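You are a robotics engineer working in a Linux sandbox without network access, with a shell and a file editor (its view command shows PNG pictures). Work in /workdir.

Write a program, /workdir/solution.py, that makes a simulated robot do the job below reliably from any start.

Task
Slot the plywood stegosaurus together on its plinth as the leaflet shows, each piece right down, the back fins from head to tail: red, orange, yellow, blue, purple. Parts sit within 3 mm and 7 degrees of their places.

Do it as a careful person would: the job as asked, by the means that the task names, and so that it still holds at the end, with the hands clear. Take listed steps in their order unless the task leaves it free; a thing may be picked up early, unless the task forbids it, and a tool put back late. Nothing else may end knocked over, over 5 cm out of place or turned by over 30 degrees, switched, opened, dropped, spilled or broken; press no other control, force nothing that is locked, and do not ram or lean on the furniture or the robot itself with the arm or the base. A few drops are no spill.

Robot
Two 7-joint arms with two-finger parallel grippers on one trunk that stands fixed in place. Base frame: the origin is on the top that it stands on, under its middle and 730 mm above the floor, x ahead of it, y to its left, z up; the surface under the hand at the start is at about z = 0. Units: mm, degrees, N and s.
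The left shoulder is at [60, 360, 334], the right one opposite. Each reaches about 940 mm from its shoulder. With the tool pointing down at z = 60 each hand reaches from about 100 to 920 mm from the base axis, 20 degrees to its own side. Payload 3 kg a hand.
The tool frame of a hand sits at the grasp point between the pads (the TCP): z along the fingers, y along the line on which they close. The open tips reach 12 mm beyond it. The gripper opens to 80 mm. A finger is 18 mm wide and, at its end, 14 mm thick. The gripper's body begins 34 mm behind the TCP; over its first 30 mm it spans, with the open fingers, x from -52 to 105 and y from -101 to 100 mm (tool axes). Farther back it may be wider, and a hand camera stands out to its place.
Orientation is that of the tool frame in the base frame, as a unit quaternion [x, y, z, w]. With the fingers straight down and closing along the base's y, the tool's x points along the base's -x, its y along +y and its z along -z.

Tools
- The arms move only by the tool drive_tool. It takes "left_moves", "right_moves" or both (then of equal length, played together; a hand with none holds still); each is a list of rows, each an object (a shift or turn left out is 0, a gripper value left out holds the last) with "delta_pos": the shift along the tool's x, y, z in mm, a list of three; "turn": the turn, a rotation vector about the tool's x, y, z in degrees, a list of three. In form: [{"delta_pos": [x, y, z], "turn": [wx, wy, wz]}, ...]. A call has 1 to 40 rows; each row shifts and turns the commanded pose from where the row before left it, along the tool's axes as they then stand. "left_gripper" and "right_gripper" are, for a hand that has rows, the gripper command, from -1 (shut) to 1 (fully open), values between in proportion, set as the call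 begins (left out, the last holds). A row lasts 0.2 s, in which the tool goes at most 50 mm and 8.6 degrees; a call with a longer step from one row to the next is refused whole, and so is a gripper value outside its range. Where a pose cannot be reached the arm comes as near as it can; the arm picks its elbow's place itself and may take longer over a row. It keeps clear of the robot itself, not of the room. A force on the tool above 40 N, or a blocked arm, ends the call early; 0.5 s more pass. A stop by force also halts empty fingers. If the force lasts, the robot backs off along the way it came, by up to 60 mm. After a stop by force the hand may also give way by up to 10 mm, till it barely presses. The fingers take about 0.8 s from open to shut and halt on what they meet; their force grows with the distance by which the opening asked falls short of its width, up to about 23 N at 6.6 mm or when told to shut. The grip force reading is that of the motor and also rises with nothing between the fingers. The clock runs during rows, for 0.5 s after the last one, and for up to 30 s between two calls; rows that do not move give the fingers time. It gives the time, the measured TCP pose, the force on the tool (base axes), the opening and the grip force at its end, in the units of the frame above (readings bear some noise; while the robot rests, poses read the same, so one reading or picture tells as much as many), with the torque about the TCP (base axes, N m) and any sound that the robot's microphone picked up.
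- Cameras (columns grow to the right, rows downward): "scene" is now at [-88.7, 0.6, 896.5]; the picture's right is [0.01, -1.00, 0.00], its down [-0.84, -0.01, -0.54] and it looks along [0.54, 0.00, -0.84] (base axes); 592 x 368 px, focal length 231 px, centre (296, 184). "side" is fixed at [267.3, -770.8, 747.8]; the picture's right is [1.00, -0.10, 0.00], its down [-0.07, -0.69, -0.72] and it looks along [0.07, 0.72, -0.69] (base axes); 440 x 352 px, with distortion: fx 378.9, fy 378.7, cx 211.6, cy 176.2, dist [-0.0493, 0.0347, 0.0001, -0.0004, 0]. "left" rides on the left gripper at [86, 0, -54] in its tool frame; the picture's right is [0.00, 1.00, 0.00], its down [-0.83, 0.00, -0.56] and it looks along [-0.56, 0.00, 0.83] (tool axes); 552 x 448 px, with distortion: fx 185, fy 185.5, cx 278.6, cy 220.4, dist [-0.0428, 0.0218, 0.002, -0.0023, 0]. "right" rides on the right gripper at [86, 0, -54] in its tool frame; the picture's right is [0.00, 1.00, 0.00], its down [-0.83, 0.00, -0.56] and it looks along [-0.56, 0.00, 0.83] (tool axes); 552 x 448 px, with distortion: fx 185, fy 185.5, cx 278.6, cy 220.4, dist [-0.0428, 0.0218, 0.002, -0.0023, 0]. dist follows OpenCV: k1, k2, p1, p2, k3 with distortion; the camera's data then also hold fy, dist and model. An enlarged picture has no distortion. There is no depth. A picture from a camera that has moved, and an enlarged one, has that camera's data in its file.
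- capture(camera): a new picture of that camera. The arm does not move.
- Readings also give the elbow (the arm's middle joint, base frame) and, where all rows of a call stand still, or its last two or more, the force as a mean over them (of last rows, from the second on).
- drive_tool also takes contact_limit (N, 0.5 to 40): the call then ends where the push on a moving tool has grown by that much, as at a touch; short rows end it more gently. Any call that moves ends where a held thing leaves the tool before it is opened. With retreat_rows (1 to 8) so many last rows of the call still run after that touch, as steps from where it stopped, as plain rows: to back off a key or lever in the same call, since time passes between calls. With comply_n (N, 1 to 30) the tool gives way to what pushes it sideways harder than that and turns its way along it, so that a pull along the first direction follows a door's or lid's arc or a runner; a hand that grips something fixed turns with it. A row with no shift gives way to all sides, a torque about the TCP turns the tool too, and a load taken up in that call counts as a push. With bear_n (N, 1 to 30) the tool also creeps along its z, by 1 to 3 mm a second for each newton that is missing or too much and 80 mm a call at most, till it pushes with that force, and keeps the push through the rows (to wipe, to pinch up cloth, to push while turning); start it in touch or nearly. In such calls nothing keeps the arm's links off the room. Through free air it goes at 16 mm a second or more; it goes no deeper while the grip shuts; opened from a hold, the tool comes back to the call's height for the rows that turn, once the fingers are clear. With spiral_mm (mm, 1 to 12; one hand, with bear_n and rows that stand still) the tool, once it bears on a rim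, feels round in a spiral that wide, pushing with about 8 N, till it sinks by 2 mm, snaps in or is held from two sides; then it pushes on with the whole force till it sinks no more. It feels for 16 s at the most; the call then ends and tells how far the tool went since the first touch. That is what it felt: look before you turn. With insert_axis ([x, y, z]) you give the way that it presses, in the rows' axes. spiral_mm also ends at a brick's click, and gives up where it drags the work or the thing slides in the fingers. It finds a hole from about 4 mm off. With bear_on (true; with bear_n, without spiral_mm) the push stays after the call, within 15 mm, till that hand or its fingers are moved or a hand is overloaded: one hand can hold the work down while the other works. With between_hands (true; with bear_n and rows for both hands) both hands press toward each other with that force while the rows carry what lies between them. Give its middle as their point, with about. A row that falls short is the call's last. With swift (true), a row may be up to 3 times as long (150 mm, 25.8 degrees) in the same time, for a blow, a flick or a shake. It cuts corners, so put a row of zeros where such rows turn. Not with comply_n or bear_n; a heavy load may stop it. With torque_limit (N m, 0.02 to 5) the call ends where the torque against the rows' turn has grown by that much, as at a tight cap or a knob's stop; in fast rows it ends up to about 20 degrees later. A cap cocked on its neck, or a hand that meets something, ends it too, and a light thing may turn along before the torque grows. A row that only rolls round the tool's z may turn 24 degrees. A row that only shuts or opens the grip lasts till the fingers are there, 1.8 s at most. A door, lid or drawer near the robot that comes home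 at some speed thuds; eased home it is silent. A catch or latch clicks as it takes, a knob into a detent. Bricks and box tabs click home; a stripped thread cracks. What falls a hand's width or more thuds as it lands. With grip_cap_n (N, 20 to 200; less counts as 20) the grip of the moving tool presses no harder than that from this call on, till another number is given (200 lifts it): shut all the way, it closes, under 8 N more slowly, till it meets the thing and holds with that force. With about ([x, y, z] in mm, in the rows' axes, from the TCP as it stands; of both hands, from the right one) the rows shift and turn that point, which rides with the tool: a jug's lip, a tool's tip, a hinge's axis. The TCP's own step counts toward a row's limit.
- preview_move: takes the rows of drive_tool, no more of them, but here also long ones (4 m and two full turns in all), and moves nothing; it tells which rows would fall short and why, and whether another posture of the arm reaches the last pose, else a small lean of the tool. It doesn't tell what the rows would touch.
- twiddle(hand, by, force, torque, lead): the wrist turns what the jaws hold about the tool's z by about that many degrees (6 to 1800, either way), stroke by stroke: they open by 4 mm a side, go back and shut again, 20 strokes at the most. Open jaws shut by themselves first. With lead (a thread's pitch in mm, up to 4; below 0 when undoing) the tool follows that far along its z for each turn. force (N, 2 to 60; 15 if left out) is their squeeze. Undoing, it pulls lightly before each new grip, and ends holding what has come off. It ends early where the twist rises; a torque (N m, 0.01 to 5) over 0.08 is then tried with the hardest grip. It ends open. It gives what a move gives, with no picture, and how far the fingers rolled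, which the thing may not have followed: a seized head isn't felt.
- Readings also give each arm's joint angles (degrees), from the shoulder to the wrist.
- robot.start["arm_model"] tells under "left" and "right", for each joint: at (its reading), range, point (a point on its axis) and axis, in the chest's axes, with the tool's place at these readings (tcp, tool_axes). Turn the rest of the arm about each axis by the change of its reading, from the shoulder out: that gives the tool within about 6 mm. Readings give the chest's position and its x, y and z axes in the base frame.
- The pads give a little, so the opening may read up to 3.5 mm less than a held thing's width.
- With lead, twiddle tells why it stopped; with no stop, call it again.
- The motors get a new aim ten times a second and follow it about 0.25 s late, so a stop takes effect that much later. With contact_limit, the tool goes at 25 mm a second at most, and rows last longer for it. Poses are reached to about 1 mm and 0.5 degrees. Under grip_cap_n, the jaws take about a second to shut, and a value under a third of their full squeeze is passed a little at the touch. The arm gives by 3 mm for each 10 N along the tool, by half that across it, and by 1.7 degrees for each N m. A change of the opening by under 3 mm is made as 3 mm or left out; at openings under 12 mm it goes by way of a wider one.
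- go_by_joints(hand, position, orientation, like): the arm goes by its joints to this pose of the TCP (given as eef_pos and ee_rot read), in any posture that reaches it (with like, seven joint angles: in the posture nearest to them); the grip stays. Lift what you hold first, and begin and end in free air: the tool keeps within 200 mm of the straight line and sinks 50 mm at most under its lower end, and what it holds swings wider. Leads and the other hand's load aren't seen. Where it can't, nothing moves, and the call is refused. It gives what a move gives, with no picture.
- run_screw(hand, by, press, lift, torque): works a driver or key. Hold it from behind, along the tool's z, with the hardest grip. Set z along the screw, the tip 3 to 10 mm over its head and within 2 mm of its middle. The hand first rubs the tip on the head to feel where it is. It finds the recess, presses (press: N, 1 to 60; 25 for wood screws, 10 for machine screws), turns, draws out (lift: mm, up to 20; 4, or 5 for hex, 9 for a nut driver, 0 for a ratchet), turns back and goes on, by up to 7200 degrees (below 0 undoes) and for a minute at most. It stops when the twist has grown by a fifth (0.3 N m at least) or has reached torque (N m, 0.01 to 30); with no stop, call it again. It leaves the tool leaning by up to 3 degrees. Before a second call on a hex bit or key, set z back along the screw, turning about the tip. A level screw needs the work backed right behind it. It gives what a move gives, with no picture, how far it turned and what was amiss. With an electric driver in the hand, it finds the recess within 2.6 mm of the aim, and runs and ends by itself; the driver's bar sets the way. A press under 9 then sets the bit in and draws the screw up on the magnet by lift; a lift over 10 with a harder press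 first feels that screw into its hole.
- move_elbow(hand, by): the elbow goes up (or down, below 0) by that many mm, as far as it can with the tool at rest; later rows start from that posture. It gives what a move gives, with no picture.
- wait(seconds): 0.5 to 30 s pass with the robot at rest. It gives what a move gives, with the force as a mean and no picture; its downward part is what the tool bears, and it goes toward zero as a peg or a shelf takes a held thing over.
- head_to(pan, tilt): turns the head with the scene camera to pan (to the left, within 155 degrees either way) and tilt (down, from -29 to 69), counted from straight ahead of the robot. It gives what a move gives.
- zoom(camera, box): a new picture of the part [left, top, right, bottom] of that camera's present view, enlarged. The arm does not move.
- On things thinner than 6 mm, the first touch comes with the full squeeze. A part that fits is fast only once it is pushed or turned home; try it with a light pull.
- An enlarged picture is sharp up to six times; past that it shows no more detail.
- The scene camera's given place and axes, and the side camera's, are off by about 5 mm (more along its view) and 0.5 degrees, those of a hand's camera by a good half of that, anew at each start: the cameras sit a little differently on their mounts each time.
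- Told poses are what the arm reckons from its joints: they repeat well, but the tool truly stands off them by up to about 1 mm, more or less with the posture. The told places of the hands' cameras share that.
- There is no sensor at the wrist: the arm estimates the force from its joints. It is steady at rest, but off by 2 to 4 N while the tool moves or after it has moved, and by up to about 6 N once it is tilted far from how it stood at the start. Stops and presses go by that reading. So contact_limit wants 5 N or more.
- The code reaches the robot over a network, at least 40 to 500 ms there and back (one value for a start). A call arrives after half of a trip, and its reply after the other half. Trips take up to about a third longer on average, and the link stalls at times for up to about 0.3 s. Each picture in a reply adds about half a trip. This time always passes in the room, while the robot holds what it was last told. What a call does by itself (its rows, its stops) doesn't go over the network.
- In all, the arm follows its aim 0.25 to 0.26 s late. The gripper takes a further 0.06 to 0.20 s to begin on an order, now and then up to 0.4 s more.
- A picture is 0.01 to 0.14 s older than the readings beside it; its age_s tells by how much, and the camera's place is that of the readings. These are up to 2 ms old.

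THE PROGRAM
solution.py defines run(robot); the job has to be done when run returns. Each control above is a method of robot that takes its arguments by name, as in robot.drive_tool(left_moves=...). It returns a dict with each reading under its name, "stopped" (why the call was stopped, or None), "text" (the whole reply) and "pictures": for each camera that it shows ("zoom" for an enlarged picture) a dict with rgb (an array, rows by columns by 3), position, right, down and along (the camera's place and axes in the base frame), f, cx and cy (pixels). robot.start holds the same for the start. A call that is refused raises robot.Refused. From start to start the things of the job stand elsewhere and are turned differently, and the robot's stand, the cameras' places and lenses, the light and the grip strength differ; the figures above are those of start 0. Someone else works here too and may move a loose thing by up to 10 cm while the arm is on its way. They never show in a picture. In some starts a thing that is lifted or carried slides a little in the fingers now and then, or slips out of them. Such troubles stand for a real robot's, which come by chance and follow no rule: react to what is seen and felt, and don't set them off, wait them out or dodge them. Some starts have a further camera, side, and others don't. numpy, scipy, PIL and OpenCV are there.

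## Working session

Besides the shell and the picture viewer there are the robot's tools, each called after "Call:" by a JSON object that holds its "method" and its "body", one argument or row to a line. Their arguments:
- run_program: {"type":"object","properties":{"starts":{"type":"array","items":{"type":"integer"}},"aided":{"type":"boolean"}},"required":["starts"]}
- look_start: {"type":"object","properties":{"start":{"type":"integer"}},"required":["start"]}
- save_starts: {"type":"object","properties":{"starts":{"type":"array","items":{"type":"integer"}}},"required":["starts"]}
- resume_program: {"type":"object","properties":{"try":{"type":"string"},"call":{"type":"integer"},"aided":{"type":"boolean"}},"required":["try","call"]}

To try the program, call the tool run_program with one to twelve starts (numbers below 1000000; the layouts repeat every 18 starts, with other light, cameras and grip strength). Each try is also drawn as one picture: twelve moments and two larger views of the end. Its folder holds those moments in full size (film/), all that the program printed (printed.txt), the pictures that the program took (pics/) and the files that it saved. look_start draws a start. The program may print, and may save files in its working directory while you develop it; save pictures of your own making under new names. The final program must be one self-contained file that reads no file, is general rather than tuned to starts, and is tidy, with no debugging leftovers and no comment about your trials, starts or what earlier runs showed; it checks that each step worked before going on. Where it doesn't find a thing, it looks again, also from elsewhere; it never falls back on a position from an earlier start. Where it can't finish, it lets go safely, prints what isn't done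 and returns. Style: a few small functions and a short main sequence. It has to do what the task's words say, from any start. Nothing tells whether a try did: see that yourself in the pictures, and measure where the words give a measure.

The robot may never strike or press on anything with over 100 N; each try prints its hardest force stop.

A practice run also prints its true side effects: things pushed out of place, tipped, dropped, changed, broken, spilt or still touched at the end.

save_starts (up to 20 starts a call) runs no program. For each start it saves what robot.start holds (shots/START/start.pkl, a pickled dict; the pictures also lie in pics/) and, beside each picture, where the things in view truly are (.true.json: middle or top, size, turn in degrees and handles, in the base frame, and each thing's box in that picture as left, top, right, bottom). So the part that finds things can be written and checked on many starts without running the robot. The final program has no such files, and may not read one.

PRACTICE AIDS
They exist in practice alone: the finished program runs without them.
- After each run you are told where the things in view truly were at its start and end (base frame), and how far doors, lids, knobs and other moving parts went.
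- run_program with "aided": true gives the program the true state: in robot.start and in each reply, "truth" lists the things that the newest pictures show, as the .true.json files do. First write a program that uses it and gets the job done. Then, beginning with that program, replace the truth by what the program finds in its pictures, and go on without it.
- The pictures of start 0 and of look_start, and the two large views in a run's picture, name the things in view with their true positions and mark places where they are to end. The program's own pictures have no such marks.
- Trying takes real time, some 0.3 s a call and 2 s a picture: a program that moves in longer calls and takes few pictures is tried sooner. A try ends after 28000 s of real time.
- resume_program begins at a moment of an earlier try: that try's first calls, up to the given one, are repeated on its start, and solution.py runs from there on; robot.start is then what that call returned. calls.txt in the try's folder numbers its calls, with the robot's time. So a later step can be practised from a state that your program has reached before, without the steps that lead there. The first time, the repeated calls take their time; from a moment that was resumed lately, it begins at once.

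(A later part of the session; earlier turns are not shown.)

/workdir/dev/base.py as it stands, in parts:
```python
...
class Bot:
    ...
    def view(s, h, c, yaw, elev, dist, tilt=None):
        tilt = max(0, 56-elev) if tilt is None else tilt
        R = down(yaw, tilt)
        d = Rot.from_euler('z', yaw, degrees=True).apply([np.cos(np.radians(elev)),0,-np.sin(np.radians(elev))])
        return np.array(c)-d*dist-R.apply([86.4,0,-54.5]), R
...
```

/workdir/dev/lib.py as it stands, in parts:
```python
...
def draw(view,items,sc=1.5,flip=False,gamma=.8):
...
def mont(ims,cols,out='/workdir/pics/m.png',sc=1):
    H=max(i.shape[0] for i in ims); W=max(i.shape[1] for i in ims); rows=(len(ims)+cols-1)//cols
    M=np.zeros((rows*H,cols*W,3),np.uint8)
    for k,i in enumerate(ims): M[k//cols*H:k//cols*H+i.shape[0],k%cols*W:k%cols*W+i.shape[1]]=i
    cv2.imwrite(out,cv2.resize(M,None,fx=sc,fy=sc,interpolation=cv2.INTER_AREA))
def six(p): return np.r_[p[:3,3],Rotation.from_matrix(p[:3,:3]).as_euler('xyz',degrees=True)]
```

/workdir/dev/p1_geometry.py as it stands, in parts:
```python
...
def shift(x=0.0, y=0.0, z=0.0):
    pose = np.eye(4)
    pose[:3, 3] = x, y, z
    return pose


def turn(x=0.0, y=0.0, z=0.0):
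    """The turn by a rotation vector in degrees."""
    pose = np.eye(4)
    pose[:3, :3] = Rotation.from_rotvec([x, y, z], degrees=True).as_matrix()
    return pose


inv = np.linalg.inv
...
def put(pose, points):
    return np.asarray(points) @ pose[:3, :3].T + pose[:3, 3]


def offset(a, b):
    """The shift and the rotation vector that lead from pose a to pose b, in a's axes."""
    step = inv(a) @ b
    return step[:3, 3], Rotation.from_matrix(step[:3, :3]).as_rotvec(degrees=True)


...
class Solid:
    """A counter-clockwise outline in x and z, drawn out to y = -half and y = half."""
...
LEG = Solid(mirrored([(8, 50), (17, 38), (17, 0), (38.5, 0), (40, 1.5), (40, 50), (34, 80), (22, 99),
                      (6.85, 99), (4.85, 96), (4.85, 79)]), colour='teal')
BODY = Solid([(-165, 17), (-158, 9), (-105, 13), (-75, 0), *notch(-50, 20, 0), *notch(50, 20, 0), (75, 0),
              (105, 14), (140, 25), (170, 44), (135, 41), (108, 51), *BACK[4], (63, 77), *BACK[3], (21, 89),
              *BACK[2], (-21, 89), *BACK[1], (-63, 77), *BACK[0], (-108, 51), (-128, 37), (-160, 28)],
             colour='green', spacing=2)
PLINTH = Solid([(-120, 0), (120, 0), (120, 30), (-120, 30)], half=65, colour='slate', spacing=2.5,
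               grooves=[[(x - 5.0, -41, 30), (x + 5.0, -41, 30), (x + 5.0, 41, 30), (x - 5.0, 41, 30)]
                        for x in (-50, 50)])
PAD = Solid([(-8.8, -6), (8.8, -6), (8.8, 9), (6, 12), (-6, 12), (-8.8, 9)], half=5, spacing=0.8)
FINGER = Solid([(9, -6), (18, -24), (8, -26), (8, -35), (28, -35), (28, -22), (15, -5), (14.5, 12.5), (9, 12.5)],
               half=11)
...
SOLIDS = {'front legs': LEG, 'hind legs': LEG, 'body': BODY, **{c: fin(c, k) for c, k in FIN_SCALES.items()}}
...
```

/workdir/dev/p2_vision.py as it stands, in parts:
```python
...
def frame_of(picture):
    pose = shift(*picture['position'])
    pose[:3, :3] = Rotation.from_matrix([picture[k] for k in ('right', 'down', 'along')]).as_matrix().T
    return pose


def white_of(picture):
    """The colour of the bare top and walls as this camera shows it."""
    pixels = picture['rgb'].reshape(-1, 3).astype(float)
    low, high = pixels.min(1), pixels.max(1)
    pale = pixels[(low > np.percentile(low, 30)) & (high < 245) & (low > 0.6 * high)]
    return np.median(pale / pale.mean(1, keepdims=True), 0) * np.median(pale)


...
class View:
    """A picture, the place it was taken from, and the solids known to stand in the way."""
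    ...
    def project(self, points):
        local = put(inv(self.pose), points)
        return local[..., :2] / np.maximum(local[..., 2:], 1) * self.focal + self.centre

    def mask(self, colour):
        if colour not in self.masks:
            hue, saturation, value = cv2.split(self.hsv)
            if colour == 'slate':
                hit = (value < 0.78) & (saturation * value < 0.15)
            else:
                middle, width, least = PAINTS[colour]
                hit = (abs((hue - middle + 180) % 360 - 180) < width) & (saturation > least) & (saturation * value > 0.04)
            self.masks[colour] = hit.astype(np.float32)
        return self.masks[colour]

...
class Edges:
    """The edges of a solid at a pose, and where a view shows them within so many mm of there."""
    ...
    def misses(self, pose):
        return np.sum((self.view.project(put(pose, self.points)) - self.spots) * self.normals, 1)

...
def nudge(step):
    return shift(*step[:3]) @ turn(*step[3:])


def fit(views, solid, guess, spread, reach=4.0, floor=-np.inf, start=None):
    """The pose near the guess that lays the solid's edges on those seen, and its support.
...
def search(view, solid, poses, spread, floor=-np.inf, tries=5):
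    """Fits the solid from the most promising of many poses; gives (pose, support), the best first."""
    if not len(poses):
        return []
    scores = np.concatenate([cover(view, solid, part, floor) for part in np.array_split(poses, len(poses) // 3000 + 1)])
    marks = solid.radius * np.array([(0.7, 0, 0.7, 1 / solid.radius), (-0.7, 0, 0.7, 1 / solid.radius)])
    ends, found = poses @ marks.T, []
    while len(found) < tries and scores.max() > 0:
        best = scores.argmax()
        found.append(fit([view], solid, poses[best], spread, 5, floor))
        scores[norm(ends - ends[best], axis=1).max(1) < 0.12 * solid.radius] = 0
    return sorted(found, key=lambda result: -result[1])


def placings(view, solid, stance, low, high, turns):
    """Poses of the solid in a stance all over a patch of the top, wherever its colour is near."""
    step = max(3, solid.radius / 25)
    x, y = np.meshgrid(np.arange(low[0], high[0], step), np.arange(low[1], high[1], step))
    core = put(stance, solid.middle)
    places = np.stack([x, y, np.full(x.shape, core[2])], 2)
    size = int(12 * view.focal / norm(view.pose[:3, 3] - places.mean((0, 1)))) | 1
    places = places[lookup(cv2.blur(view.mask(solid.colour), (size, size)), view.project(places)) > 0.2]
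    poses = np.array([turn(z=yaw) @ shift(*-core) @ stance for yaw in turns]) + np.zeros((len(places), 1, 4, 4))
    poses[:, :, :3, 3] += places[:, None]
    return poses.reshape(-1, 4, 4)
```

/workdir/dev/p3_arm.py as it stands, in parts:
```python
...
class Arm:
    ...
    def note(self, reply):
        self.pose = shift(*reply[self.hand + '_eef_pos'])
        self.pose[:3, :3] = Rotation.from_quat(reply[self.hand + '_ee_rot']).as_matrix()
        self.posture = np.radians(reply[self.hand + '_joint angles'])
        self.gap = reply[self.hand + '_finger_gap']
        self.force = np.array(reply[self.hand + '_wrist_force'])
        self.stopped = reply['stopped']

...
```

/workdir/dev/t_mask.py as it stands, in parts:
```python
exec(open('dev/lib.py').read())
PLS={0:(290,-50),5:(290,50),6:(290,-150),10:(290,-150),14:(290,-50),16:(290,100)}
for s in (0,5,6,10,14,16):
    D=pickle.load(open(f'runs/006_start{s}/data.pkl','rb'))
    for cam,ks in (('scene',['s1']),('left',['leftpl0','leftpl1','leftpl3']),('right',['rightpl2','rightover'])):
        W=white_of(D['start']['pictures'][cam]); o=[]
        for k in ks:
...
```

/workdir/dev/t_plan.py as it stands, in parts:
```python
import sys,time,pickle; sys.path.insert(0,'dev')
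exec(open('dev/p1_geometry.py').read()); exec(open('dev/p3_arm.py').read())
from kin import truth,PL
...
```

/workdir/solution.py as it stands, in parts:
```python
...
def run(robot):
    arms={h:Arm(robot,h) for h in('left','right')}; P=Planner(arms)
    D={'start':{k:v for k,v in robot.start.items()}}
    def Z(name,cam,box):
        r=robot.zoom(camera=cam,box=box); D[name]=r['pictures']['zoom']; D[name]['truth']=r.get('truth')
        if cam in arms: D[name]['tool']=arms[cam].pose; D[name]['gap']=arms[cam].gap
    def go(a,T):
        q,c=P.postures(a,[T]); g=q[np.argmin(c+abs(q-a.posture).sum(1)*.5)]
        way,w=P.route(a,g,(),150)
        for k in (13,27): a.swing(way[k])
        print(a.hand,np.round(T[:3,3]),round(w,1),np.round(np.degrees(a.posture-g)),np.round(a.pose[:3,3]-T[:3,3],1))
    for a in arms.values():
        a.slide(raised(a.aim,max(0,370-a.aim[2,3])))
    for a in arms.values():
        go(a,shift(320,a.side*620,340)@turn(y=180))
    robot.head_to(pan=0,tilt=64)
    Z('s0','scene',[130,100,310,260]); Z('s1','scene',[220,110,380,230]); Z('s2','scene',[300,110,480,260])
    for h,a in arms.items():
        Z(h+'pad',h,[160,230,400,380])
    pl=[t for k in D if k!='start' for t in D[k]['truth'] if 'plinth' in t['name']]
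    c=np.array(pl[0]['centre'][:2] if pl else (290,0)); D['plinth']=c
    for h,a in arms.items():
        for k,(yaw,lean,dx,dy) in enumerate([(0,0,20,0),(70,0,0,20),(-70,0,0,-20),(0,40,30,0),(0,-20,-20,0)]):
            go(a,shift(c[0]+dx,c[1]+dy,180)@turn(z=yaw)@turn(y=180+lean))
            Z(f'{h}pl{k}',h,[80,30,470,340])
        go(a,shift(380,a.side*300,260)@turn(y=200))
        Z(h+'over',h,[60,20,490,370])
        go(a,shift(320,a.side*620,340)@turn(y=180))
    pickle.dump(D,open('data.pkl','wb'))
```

```bash
cd /workdir; python - <<'E'
s=open('dev/p2_vision.py').read()
s=s.replace("np.percentile(low, 30)) & (high < 245) & (low > 0.6 * high)]","np.percentile(low, 55)) & (high < 245) & (low > 0.6 * high)]")
s=s.replace("""                hit = (value < 0.78) & (saturation * value < 0.15)
""","""                red, _, blue = cv2.split(cv2.blur(self.image, (3, 3)))
                hit = (saturation * value < 0.15) & ((value < 0.45) | (value < 0.75) & (blue > 1.05 * red))
""")
s=s.replace("poses[best], spread, 5, floor)","poses[best], spread, max(5, solid.radius / 15), floor)")
s=s.replace("solid.radius / 25","solid.radius / 20")
open('dev/p2_vision.py','w').write(s)
E
cat > dev/t_bundle.py <<'E'
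exec(open('dev/lib.py').read())
from scipy.optimize import least_squares
PLS={0:(290,-50),5:(290,50),6:(290,-150),10:(290,-150),14:(290,-50),16:(290,100)}
OUT={}
for s in PLS:
    D=pickle.load(open(f'runs/006_start{s}/data.pkl','rb')); P=shift(*PLS[s])@turn(z=-90)
    for h in ('left','right'):
        W=white_of(D['start']['pictures'][h]); ks=[f'{h}pl{k}' for k in range(5)]+[h+'over']
        obs=[];fits=[]
        for k in ks:
            v=View(D[k],W,frame_of(D[k])); p,q=fit([v],PLINTH,P,(5,5,5,1,1,1),7,2); e=Edges(v,PLINTH,p,.6,2); obs.append(e); fits.append((p,q))
        def res(x):
            r=[x[:6]/[3,3,3,.4,.4,.4],x[8:]/np.tile([.5,.5,.5,.1,.1,.1],6)]
            for i,(k,e) in enumerate(zip(ks,obs)):
                e.view.pose=frame_of(D[k])@nudge(x[:6]+x[8+6*i:14+6*i]); pts=e.points.copy()
                g=(abs(pts[:,0])<60)&(abs(pts[:,1])<45); lx=pts[:,0]-50*np.sign(pts[:,0])
                pts[g,0]+=(lx*x[6]/5)[g]; pts[g,1]+=(pts[:,1]*x[7]/41)[g]
                m=np.sum((e.view.project(put(P,pts))-e.spots)*e.normals,1)*e.weights/.3
                r.append(np.sign(m)*np.sqrt(np.log1p(m*m)) if rob else m*.3)
            return np.concatenate(r)
        x=np.zeros(44)
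        for rob in (0,1): x=least_squares(res,x).x
        OUT[s,h]=x[:6]
        print(s,h,x[:6],'slot',2*(5+x[6]).round(2),2*(41+x[7]).round(2),'rms view',x[8:].reshape(6,6).std(0),np.round([q for p,q in fits],2), 'medres',np.median(abs(res(x)))*.3)
pickle.dump(OUT,open('dev/mounts.pkl','wb'))
E
python dev/t_bundle.py
```

```text
0 left [ 2.23 -1.22 -3.06 -0.09 -0.09 -0.17] slot 9.8 81.04 rms view [0.52 0.63 0.63 0.07 0.08 0.08] [0.99 0.97 0.97 0.92 0.98 1.  ] medres 0.07473452482434512
0 right [-0.43  1.59  3.54 -0.01  0.18  0.13] slot 9.84 81.24 rms view [0.46 0.43 0.72 0.04 0.09 0.07] [0.99 0.97 0.96 0.93 0.99 0.99] medres 0.08187202804489375
5 left [-0.15 -0.75  1.37 -0.16 -0.34  0.28] slot 9.8 81.08 rms view [0.35 0.62 0.55 0.08 0.07 0.04] [0.98 0.97 1.   0.93 1.   0.99] medres 0.07591433990460818
5 right [ 0.06 -2.18  1.81 -0.04  0.24 -0.04] slot 9.82 81.18 rms view [0.63 0.42 0.68 0.08 0.04 0.03] [0.99 0.98 1.   0.93 1.   0.99] medres 0.07807566021415935
6 left [-0.69 -1.03  1.77 -0.11  0.08 -0.  ] slot 9.8 81.08 rms view [0.27 0.36 0.31 0.04 0.06 0.03] [0.99 0.97 0.92 0.9  0.84 0.71] medres 0.06373063895550583
6 right [ 0.6  -2.27 -2.98 -0.31  0.08  0.26] slot 9.82 80.96 rms view [0.22 0.35 0.28 0.05 0.06 0.04] [0.98 0.97 0.94 0.89 1.   0.98] medres 0.0640133414304891
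10 left [ 1.97  0.   -4.38  0.14  0.07 -0.42] slot 9.74 80.94 rms view [0.65 0.51 0.33 0.05 0.08 0.03] [0.97 0.95 0.92 0.89 1.   0.91] medres 0.06913878643755539
10 right [ 0.01  0.85 -3.91  0.25 -0.23 -0.15] slot 9.68 80.94 rms view [0.29 0.43 0.67 0.04 0.04 0.05] [0.97 0.95 0.89 0.9  0.98 0.97] medres 0.06580816149125185
14 left [-0.61  1.1   1.29 -0.09  0.16  0.02] slot 9.76 80.96 rms view [0.16 0.3  0.41 0.02 0.04 0.06] [1.   1.   0.98 0.93 0.98 0.99] medres 0.06591551713201016
14 right [-0.74 -1.69  3.61 -0.21  0.27  0.1 ] slot 9.74 81.08 rms view [0.6  0.51 0.77 0.08 0.1  0.04] [0.99 1.   0.97 0.92 1.   0.99] medres 0.08349148378010285
16 left [-3.23 -0.46  4.71 -0.29  0.33 -0.31] slot 9.66 81.02 rms view [0.37 0.61 0.36 0.09 0.05 0.04] [0.97 0.99 0.96 0.91 0.98 1.  ] medres 0.0905270157087291
16 right [ 0.32 -1.29  0.25  0.33 -0.02  0.15] slot 9.66 81.04 rms view [0.45 0.3  0.58 0.07 0.07 0.02] [0.93 0.97 0.96 0.88 0.89 0.99] medres 0.07263524471490573
```

```bash
cd /workdir; cat > dev/t_pad.py <<'E'
exec(open('dev/lib.py').read())
from scipy.optimize import least_squares
M=pickle.load(open('dev/mounts.pkl','rb'))
def pads(x):
    S=Solid([(-x[0],x[1]),(x[4],x[1]),(x[4],x[2]),(-x[0],x[2])],half=x[3],colour='slate',spacing=.4)
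    p=S.samples[:,0]; along=abs(S.samples[:,1])
    S.samples=S.samples[((along[:,1]>.9)&(abs(p[:,1])>42)&(abs(p[:,1])<47.5)&(p[:,0]*p[:,2]>0))|((along[:,2]>.9)&(p[:,2]>-4.5)&(p[:,2]<7))]
    return S
x=np.array([9,-6,10,50,9.]); Vs=[]
for (s,h),m in M.items():
    D=pickle.load(open(f'runs/006_start{s}/data.pkl','rb')); k=h+'pad'; W=white_of(D['start']['pictures'][h])
    st=D['start']; T0=shift(*st[h+'_eef_pos']); T0[:3,:3]=Rotation.from_quat(st[h+'_ee_rot']).as_matrix()
    told=inv(T0)@frame_of(st['pictures'][h]); 
    Vs.append((s,h,View(D[k],W,told@nudge(m)),told,m)); print(s,h,six(told),six(inv(D[k]['tool'])@frame_of(D[k])),D[k]['gap'])
for reach in (2.5,1.5,1,.5):
    S=pads(x); rows=[]
    for s,h,v,told,m in Vs:
        e=Edges(v,S,np.eye(4),reach); d=-e.misses(np.eye(4))/e.scale; p=e.points
        al=abs(p[:,1])>47.6; tip=~al&(p[:,0]>0); root=~al&(p[:,0]<0)
        rows.append([np.median(d[g&(sg*p[:,1]>0)]) for g in (al,tip,root) for sg in(-1,1)])
    rows=np.array(rows); a=rows.mean(0).reshape(3,2).mean(1)
    x[3]+=a[0]*1.2; x[2]+=a[1]*1.2; x[1]-=a[2]*1.1
    print(x)
print(rows)
S=pads(x); ims=[]
for s,h,v,told,m in Vs:
    v.pose=told
    p,q=fit([v],S,np.eye(4),(3,3,3,.3,.3,.3),5)
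    est=inv(p)@told; ims.append(draw(v,[(S,p)],1)[100:340])
    print(s,h,round(q,2),six(inv(told)@est),m, 'err at tcp', put(told@nudge(m)@inv(est),np.array([0,0,30.]))-(0,0,30))
mont(ims,3)
E
python dev/t_pad.py
```

```text
0 left [ 86.4   -1.5  -55.6  -34.13  -0.05  90.01] [ 85.38  -1.88 -55.93 -33.94   0.15  90.05] 79.9
0 right [ 87.5    0.2  -54.3  -34.12  -0.04  90.06] [ 87.3   -0.07 -55.3  -34.1   -0.01  89.94] 79.9
5 left [ 86.2    1.1  -55.7  -34.18  -0.    89.98] [ 86.     0.99 -55.8  -34.01   0.07  89.99] 80.0
5 right [ 85.     0.1  -54.   -34.2    0.02  89.97] [ 84.41   0.24 -54.03 -34.07  -0.11  89.95] 80.0
6 left [ 86.9    0.8  -55.4  -34.2    0.    90.03] [ 86.69   0.95 -55.37 -34.16  -0.04  89.97] 80.1
6 right [ 85.71   0.85 -54.13 -34.26  -0.01  90.11] [ 86.2    0.38 -54.2  -34.32  -0.01  90.03] 80.1
10 left [ 85.5    0.8  -55.4  -34.3    0.08  90.09] [ 84.8    0.48 -54.7  -34.39   0.07  90.23] 80.0
10 right [ 85.61  -0.43 -54.23 -34.31   0.14  90.14] [ 85.4   -0.31 -54.4  -34.21  -0.01  90.16] 80.0
14 left [ 86.01   0.83 -55.33 -34.26   0.01  89.95] [ 85.21   0.56 -55.03 -34.32  -0.03  90.02] 80.0
14 right [ 85.7   -0.3  -54.4  -34.19  -0.05  89.95] [ 84.79  -0.5  -54.27 -34.08  -0.05  90.  ] 80.0
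16 left [ 87.4   -0.1  -55.3  -34.26   0.07  90.01] [ 86.92  -0.49 -55.95 -34.34   0.09  89.97] 80.0
16 right [ 86.6    1.   -54.   -34.26   0.06  90.04] [ 86.5    0.97 -53.8  -34.28   0.02  90.01] 80.0
[ 9.   -5.98  8.87 49.36  9.  ]
[ 9.   -5.97  8.97 49.54  9.  ]
[ 9.   -5.95  8.95 49.49  9.  ]
[ 9.   -5.85  8.95 49.46  9.  ]
[[ 0.32 -0.28  0.05  0.16 -0.06 -0.28]
 [-0.06  0.01  0.02  0.22  0.07 -0.01]
 [-0.03 -0.24 -0.21 -0.27  0.2   0.22]
 [ 0.01 -0.42  0.16  0.23 -0.21 -0.23]
 [ 0.05  0.43  0.15  0.01  0.07  0.09]
 [-0.63 -0.17  0.26 -0.08 -0.48 -0.07]
 [-0.27  0.38  0.05 -0.1  -0.16 -0.03]
 [-0.54 -0.45 -0.67 -0.67 -0.17 -0.28]
 [-0.03  0.29 -0.26 -0.04  0.15 -0.09]
 [ 0.05  0.52  0.31 -0.38 -0.3  -0.43]
 [-0.1   0.55  0.39  0.19 -0.04  0.08]
 [-0.28  0.36  0.19  0.27 -0.19 -0.23]]
0 left 0.95 [ 2.3  -0.76 -3.2   0.12  0.04 -0.13] [ 2.23 -1.22 -3.06 -0.09 -0.09 -0.17] err at tcp [-0.03 -0.32  0.04]
0 right 1.0 [-0.43  2.28  3.8   0.3   0.08  0.24] [-0.43  1.59  3.54 -0.01  0.18  0.13] err at tcp [ 0.27  0.25 -0.28]
5 left 0.98 [-0.52 -0.53  1.23  0.1  -0.15  0.16] [-0.15 -0.75  1.37 -0.16 -0.34  0.28] err at tcp [-0.28 -0.06 -0.15]
5 right 1.0 [ 0.81 -1.54  1.15  0.38  0.01  0.09] [ 0.06 -2.18  1.81 -0.04  0.24 -0.04] err at tcp [-0.45 -0.24  0.27]
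6 left 1.0 [-1.05 -0.25  1.98  0.26  0.13 -0.09] [-0.69 -1.03  1.77 -0.11  0.08 -0.  ] err at tcp [ 0.22  0.22 -0.3 ]
6 right 1.0 [ 0.33 -1.63 -4.04  0.18  0.02  0.09] [ 0.6  -2.27 -2.98 -0.31  0.08  0.26] err at tcp [-0.8   0.33  0.47]
10 left 1.0 [ 1.91 -0.05 -4.17  0.09 -0.06 -0.44] [ 1.97  0.   -4.38  0.14  0.07 -0.42] err at tcp [ 0.16  0.35 -0.11]
10 right 1.0 [-0.05 -0.12 -3.73  0.24 -0.26 -0.21] [ 0.01  0.85 -3.91  0.25 -0.23 -0.15] err at tcp [-0.69  0.09 -0.68]
14 left 1.0 [-0.83  1.22  0.98  0.1   0.09  0.16] [-0.61  1.1   1.29 -0.09  0.16  0.02] err at tcp [-0.36  0.41  0.03]
14 right 1.0 [-0.3  -0.47  3.48  0.31  0.01  0.31] [-0.74 -1.69  3.61 -0.21  0.27  0.1 ] err at tcp [0.21 0.14 0.03]
16 left 1.0 [-2.95  0.9   5.32  0.23  0.24 -0.32] [-3.23 -0.46  4.71 -0.29  0.33 -0.31] err at tcp [ 0.74 -0.11 -0.51]
16 right 1.0 [ 0.17 -0.83  0.1   0.53 -0.07  0.21] [ 0.32 -1.29  0.25  0.33 -0.02  0.15] err at tcp [0.   0.27 0.08]
```

View /workdir/pics/m.png

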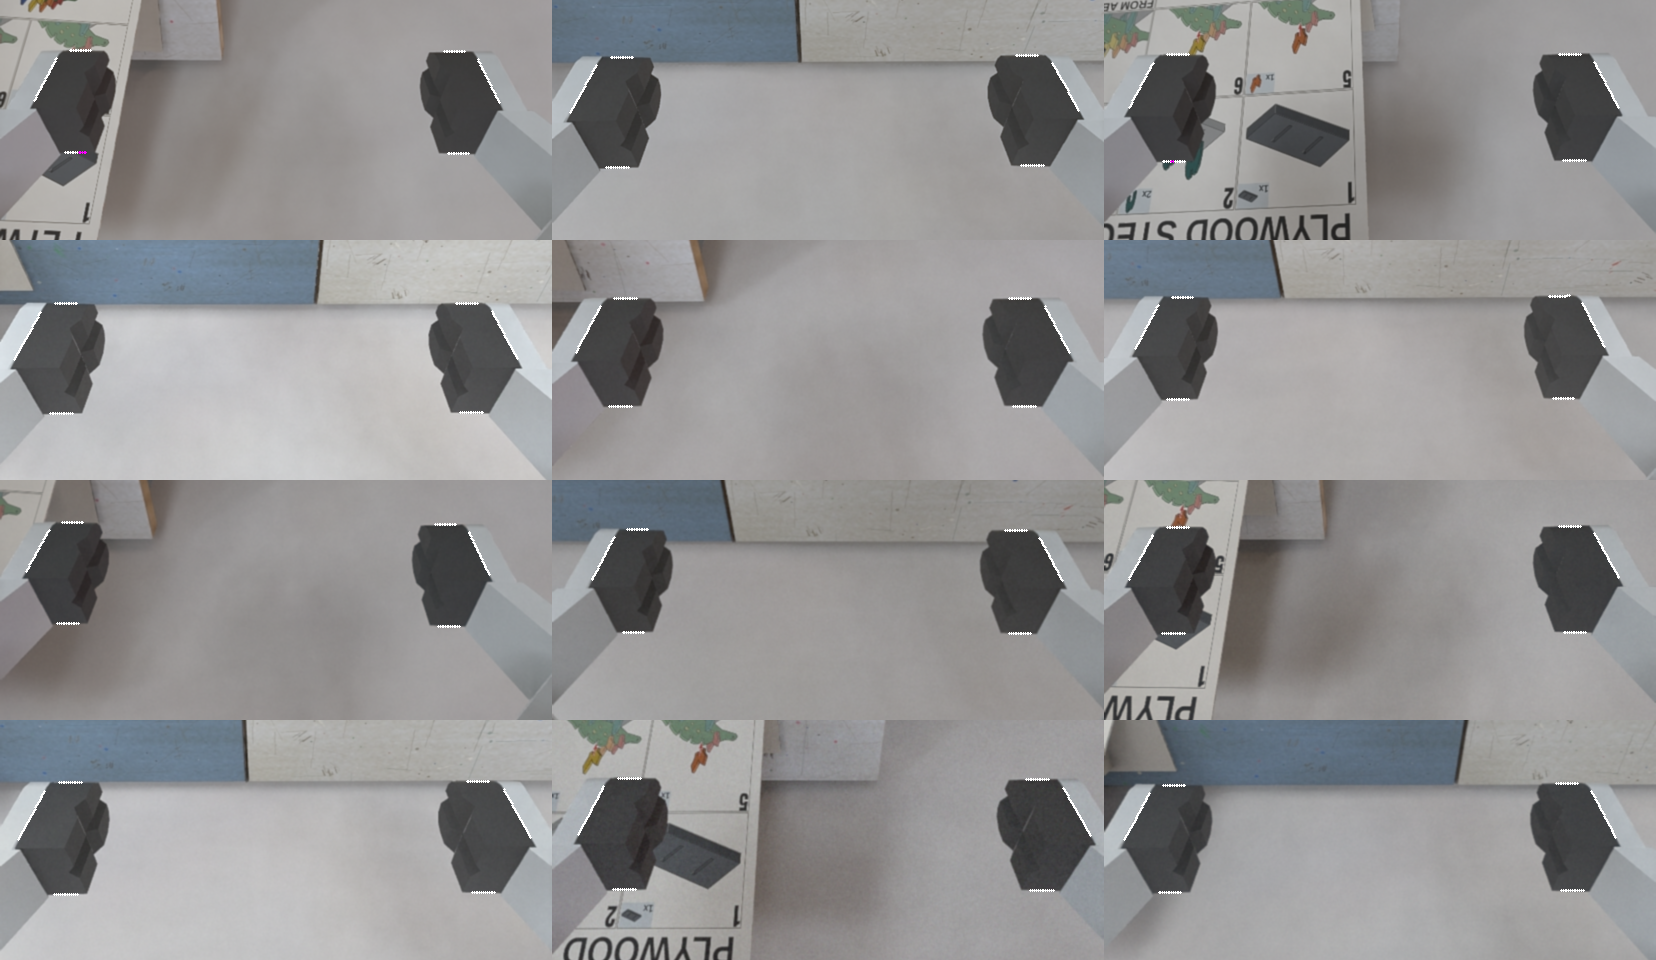

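```bash
cd /workdir; python - <<'E'
s=open('dev/p1_geometry.py').read()
a=s.index("PAD = Solid("); b=s.index("FINGER = ")
s=s[:a]+'''PADS = Solid([(-9, -5.9), (9, -5.9), (9, 8.95), (-9, 8.95)], half=49.5, colour='slate', spacing=0.4)
PADS.samples = np.array([(p, along, *normals) for p, along, *normals in PADS.samples
                         if (42 < abs(p[1]) < 47.5 and p[0] * p[2] > 0) or (abs(along[2]) and -4.5 < p[2] < 7)])
'''+s[b:]
s=s.replace("(x - 5.0,","(x - 4.87,").replace("(x + 5.0,","(x + 4.87,").replace("-41, 30","-40.5, 30").replace(", 41, 30",", 40.5, 30")
open('dev/p1_geometry.py','w').write(s)
E
grep -n "PLINTH = " -A4 dev/p1_geometry.py; python - <<'E'
import pickle
for n in ('leg_pre','leg_own','leg_ownz','leg_show0','red_ownz','red_show0','body_ownz'):
    p=pickle.load(open(f'/workdir/runs/004_start0/{n}.pkl','rb')); print(n,{k:v for k,v in p.items() if k not in('rgb','truth')})
E
ls runs/004_start0 | head -30; cat runs/004_start0/*.py | sed -n '/^def run/,$p' | head -70
```

```text
151:PLINTH = Solid([(-120, 0), (120, 0), (120, 30), (-120, 30)], half=65, colour='slate', spacing=2.5,
152-               grooves=[[(x - 4.87, -40.5, 30), (x + 4.87, -40.5, 30), (x + 4.87, 40.5, 30), (x - 4.87, 40.5, 30)]
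153-                        for x in (-50, 50)])
154-PADS = Solid([(-9, -5.9), (9, -5.9), (9, 8.95), (-9, 8.95)], half=49.5, colour='slate', spacing=0.4)
155-PADS.samples = np.array([(p, along, *normals) for p, along, *normals in PADS.samples
leg_pre {'position': array([184.1, 171. , 239. ]), 'right': array([-0.2799,  0.9601, -0.    ]), 'down': array([0.7943, 0.2316, 0.5617]), 'along': array([ 0.5392,  0.1572, -0.8274]), 'f': 799.7, 'cx': 273.4, 'cy': 294.9, 'age_s': 0.052, 'tool': ([267.0, 196.7, 183.1], [-0.142, 0.99, 0.0, 0.001]), 'hand': 'left'}
leg_own {'position': array([314.3,  49.2, 345.8]), 'right': array([-0.002 ,  1.    , -0.0018]), 'down': array([0.8264, 0.0026, 0.5631]), 'along': array([ 5.631e-01, -4.000e-04, -8.264e-01]), 'f': 185.0, 'cx': 278.6, 'cy': 220.4, 'fy': 185.5, 'dist': array([-0.0428,  0.0218,  0.002 , -0.0023,  0.    ]), 'model': 'radial', 'age_s': 0.056}
leg_ownz {'position': array([314.1,  49.1, 345.7]), 'right': array([-0.0019,  1.    , -0.0021]), 'down': array([0.8262, 0.0027, 0.5634]), 'along': array([ 5.634e-01, -6.000e-04, -8.262e-01]), 'f': 503.2, 'cx': 277.4, 'cy': 110.9, 'age_s': 0.046, 'tool': ([401.3, 50.7, 290.6], [-0.001, 1.0, 0.0, 0.002]), 'hand': 'left'}
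leg_show0 {'position': array([ 378.7, -214.5,  307. ]), 'right': array([-1.    ,  0.0022,  0.0023]), 'down': array([0.0028, 0.2072, 0.9782]), 'along': array([ 0.0017,  0.9783, -0.2072]), 'f': 1055.0, 'cx': 265.9, 'cy': 195.6, 'age_s': 0.031, 'tool': ([380.2, -114.8, 327.4], [-0.656, 0.657, 0.264, 0.264]), 'hand': 'right'}
red_ownz {'position': array([ 312.9, -100.2,  304.7]), 'right': array([-0.009 ,  1.    ,  0.0015]), 'down': array([0.8289, 0.0066, 0.5594]), 'along': array([ 0.5593,  0.0063, -0.8289]), 'f': 503.8, 'cx': 276.5, 'cy': 104.9, 'age_s': 0.055, 'tool': ([400.0, -99.5, 250.2], [-0.004, 1.0, 0.0, -0.001]), 'hand': 'right'}
red_show0 {'position': array([379.5, 162.5, 287. ]), 'right': array([1.    , 0.0022, 0.0017]), 'down': array([-0.0012, -0.2022,  0.9794]), 'along': array([ 0.0026, -0.9794, -0.2022]), 'f': 1104.6, 'cx': 270.0, 'cy': 206.9, 'age_s': 0.05, 'tool': ([379.9, 64.3, 306.6], [0.655, 0.656, -0.264, 0.267]), 'hand': 'left'}
body_ownz {'position': array([292.7,  47.1, 335.4]), 'right': array([-6.7e-03,  1.0e+00, -6.0e-04]), 'down': array([0.8283, 0.0059, 0.5602]), 'along': array([ 0.5602,  0.0032, -0.8283]), 'f': 504.4, 'cx': 269.9, 'cy': 100.2, 'age_s': 0.056, 'tool': ([378.8, 49.0, 279.9], [-0.004, 1.0, 0.0, 0.0]), 'hand': 'left'}
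blue_own.pkl
blue_ownz.pkl
blue_pre.pkl
blue_show0.pkl
body_own.pkl
body_ownz.pkl
body_pre.pkl
body_show0.pkl
body_show1.pkl
body_show2.pkl
body_show3.pkl
body_show4.pkl
body_show5.pkl
calls.txt
film
film.png
leg_own.pkl
leg_ownz.pkl
leg_pre.pkl
leg_show0.pkl
leg_show1.pkl
orange_own.pkl
orange_ownz.pkl
orange_pre.pkl
orange_show0.pkl
pics
printed.txt
purple_own.pkl
purple_ownz.pkl
purple_pre.pkl
def run(robot):
    b = Bot(robot)
    b.go('left', ([500, 37, 400], down(0)), ([420, 200, 350], down(-90, 20)), b.view('left', [380,-100,230], -90, 12, 270))
    for col in 'red orange yellow blue purple'.split():
        t = b.truth(col)[0]; a = np.radians(t['yaw']); d = np.array([np.cos(a), np.sin(a), 0])
        p = np.array([*t['centre'][:2], 12+0.76*t['size'][2]])+d*0.3*t['size'][0]
        show(b, 'right', 'left', p, t['yaw'], col, ([400,-100,250], 0), None, [([-18,0,-15], 55)])
    b.go('left', ([420, 250, 350], down(-45, 20)), ([420, 200, 350], down(0)))
    b.go('right', ([420, -300, 350], down(45, 20)), b.view('right', [380,50,250], 90, 12, 270))
    show(b, 'left', 'right', [246+22*.96,191+22*.276,93], 16, 'leg', ([400,50,290], 0), None, [([-22,0,-32], 70), ([-22,0,-65], 50)])
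    show(b, 'left', 'right', [426-20*.122,14+20*.99,85], -83, 'body', ([380,50,280], 0), None, [([x,0,-25], 60) for x in (-110,-50,20,90,150)]+[([20,0,-25],190)])
```

```bash
cd /workdir; cat > dev/t_hand.py <<'E'
exec(open('dev/lib.py').read())
D=pickle.load(open('runs/006_start0/data.pkl','rb')); st=D['start']; told={};true={};W={}
for h in('left','right'):
    W[h]=white_of(st['pictures'][h]); T0=shift(*st[h+'_eef_pos']); T0[:3,:3]=Rotation.from_quat(st[h+'_ee_rot']).as_matrix()
    told[h]=inv(T0)@frame_of(st['pictures'][h])
    p,q=fit([View(D[h+'pad'],W[h],told[h])],PADS,np.eye(4),(3,3,3,.3,.05,.3),5); true[h]=inv(p)@told[h]
def L(n):
    p=pickle.load(open(f'runs/004_start0/{n}.pkl','rb')); h=p['hand']; tool=frame_of(p)@inv(told[h])
    return View(p,W[h],tool@true[h]),tool
ims=[]; rng=np.random.default_rng(0)
for n,S,g in [('leg',LEG,(22,81)),('body',BODY,(-20,73))]+[(c,SOLIDS[c],(.3*w,.76*hh)) for c,w,hh in [('red',53,51),('orange',65,60),('yellow',76,68),('blue',71,64),('purple',58,55)]]:
    v,tool=L(n+'_ownz'); s,_=L(n+'_show0' if n!='body' else 'body_show5')
    nom=tool@turn(y=180)@shift(-g[0],0,-g[1])
    if n=='body': nom=tool@turn(y=180)@turn(z=180)@shift(-g[0],0,-g[1])
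    ps,q=fit([s],S,nom,(5,1,5,.5,3,.5),6); 
    print(n,'show',np.concatenate(offset(nom,ps)),round(q,2))
    for k in range(3):
        t0=time.time()
        off=nom@shift(g[0],0,g[1])@shift(*rng.uniform(-6,6,3)*[1,0,1])@turn(y=rng.uniform(-12,12))@shift(-g[0],0,-g[1]) if k else nom
        P=np.array([off@shift(g[0]+x,0,g[1]+z)@turn(y=a)@shift(-g[0],0,-g[1]) for x in np.arange(-12,12.1,2) for z in np.arange(-12,12.1,2) for a in np.arange(-24,25,3)])
        R=search(v,S,P,(10,.5,10,.4,10,.4))
        print('    ',*[f'{np.concatenate(offset(ps,p))} {q:.2f} |' for p,q in R[:3]],f'{time.time()-t0:.1f}')
    ims.append(draw(v,[(S,R[0][0])],1,True))
mont(ims,4,sc=.85)
E
python dev/t_hand.py
```

```text
leg show [-0.56  0.32  0.94  0.19  0.04 -0.15] 0.93
     [-12.85  -0.3    3.22  -0.15  12.49   0.12] 0.86 | [-12.84  -0.3    3.22  -0.15  12.48   0.12] 0.86 | [-26.42  -0.31  10.64  -0.14  27.08   0.03] 0.68 | 0.2
     [ 0.37 -0.25 -0.47 -0.14  0.01  0.22] 0.94 | [-12.87  -0.3    3.23  -0.15  12.49   0.12] 0.86 | [-12.79  -0.3    3.21  -0.14  12.46   0.12] 0.86 | 0.1
     [-49.28  -0.55  14.02  -0.33  44.47   0.21] 0.70 | [-26.32  -0.31  10.61  -0.14  27.02   0.04] 0.68 | [-26.63  -0.32  10.69  -0.15  27.19   0.04] 0.67 | 0.1
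body show [ 4.4   1.61  1.76 -0.16  0.35 -0.69] 0.15
     [-41.08  -2.13  -1.01   0.15   3.13   0.74] 0.78 | [-35.01  -2.08  -5.02   0.15  -1.82   0.72] 0.74 | [-11.25  -1.9   -2.34   0.01   2.73   0.92] 0.59 | 0.2
     [-23.49  -1.99  -2.48   0.    15.04   0.71] 0.91 | [-41.06  -2.13  -1.02   0.15   3.11   0.74] 0.78 | [-43.02  -2.18   1.21   0.12   7.58   0.77] 0.74 | 0.1
     [-24.43  -2.01  -1.91  -0.01  15.8    0.71] 0.96 | [-41.02  -2.13  -0.99   0.15   3.11   0.75] 0.78 | [-11.31  -1.87  -2.34   0.03   2.76   0.88] 0.58 | 0.1
red show [ 1.78 -2.14  1.92  0.12  0.36 -0.01] 0.79
     [-12.11   2.29   7.33  -0.09  23.26  -0.02] 0.59 | [-7.95  2.26  3.1  -0.25 15.11  0.16] 0.57 | [-7.93  2.25  3.09 -0.26 15.07  0.15] 0.57 | 0.1
     [-12.11   2.29   7.33  -0.09  23.26  -0.03] 0.59 | [-12.11   2.3    7.33  -0.06  23.26  -0.03] 0.59 | [-12.11   2.3    7.33  -0.07  23.26  -0.03] 0.59 | 0.1
     [-12.11   2.29   7.33  -0.09  23.26  -0.03] 0.59 | [-12.11   2.29   7.33  -0.09  23.26  -0.03] 0.59 | [-12.11   2.28   7.33  -0.11  23.26  -0.02] 0.59 | 0.1
orange show [ 1.37 -1.89  1.67  0.24  0.09  0.03] 0.8
     [-7.06  2.12  3.5  -0.43 15.49  0.16] 0.41 | [-19.29   2.01   2.96  -0.28  27.01  -0.12] 0.41 | [-15.68   1.54  -2.86  -0.5   53.39   0.16] 0.36 | 0.1
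     [-15.25   1.1    4.65  -0.17  42.12   0.23] 0.54 | [-30.38   2.09  11.06  -0.22  48.31  -0.15] 0.43 | [-31.84   2.08   7.98  -0.22  48.73  -0.15] 0.42 | 0.1
     [-7.97  1.86 -1.19 -0.38  7.13 -0.14] 0.76 | [-6.99  2.17  3.48 -0.43 15.57  0.07] 0.39 | [-15.69   1.53  -2.94  -0.51  53.53   0.12] 0.36 | 0.1
yellow show [ 2.24 -1.27  1.68 -0.    0.03  0.14] 0.8
     [-3.07  1.29 -0.66 -0.06  0.85 -0.3 ] 0.98 | [-2.92  1.31 -0.73 -0.04  0.6  -0.3 ] 0.92 | [-4.51  1.32  1.95 -0.03  3.12 -0.3 ] 0.63 | 0.1
     [-2.49  1.3  -0.88 -0.05  0.13 -0.31] 1.00 | [-4.13  1.32 -0.22 -0.04  1.11 -0.3 ] 0.80 | [-4.7   1.32  6.14 -0.03  6.79 -0.3 ] 0.65 | 0.1
     [-2.39  1.32 -0.97 -0.02 -0.21 -0.3 ] 0.89 | [-3.04  1.31 -0.7  -0.04  0.06 -0.3 ] 0.84 | [-4.13  1.32  6.98 -0.03  6.6  -0.3 ] 0.59 | 0.1
blue show [ 1.11 -1.49  1.7   0.19  0.39 -0.07] 0.84
     [-4.33  1.5  -0.09 -0.27  1.63 -0.09] 0.70 | [-9.65  1.52  3.72 -0.28 12.09 -0.06] 0.67 | [-24.49   1.57   2.88  -0.26  32.05  -0.03] 0.48 | 0.1
     [-4.57  1.53  5.02 -0.26  6.17 -0.1 ] 0.61 | [-5.44  1.51  2.43 -0.27  5.42 -0.1 ] 0.61 | [-30.85   1.6   10.57  -0.27  44.97  -0.05] 0.51 | 0.1
     [-10.33   1.55   4.24  -0.25  12.97  -0.1 ] 0.63 | [-31.04   1.59  10.67  -0.29  45.49  -0.05] 0.49 | [-34.75   1.65  12.88  -0.23  52.16  -0.  ] 0.46 | 0.1
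purple show [ 1.38 -1.49  1.43  0.21  0.61 -0.07] 0.81
     [-2.36  1.5  -0.9  -0.26  1.4  -0.07] 0.88 | [-2.82  1.51 -0.66 -0.24  3.29 -0.06] 0.87 | [-3.67  1.49  1.18 -0.28  3.18 -0.1 ] 0.81 | 0.1
     [-2.29  1.5  -0.93 -0.26  1.09 -0.07] 0.88 | [-2.38  1.5  -0.89 -0.26  1.49 -0.07] 0.88 | [-2.43  1.5  -0.87 -0.26  1.71 -0.07] 0.88 | 0.1
     [-2.02  1.48 -1.03 -0.28  0.   -0.09] 1.00 | [-2.02  1.49 -1.02 -0.27 -0.01 -0.08] 1.00 | [-2.02  1.49 -1.02 -0.27 -0.01 -0.08] 1.00 | 0.1
```

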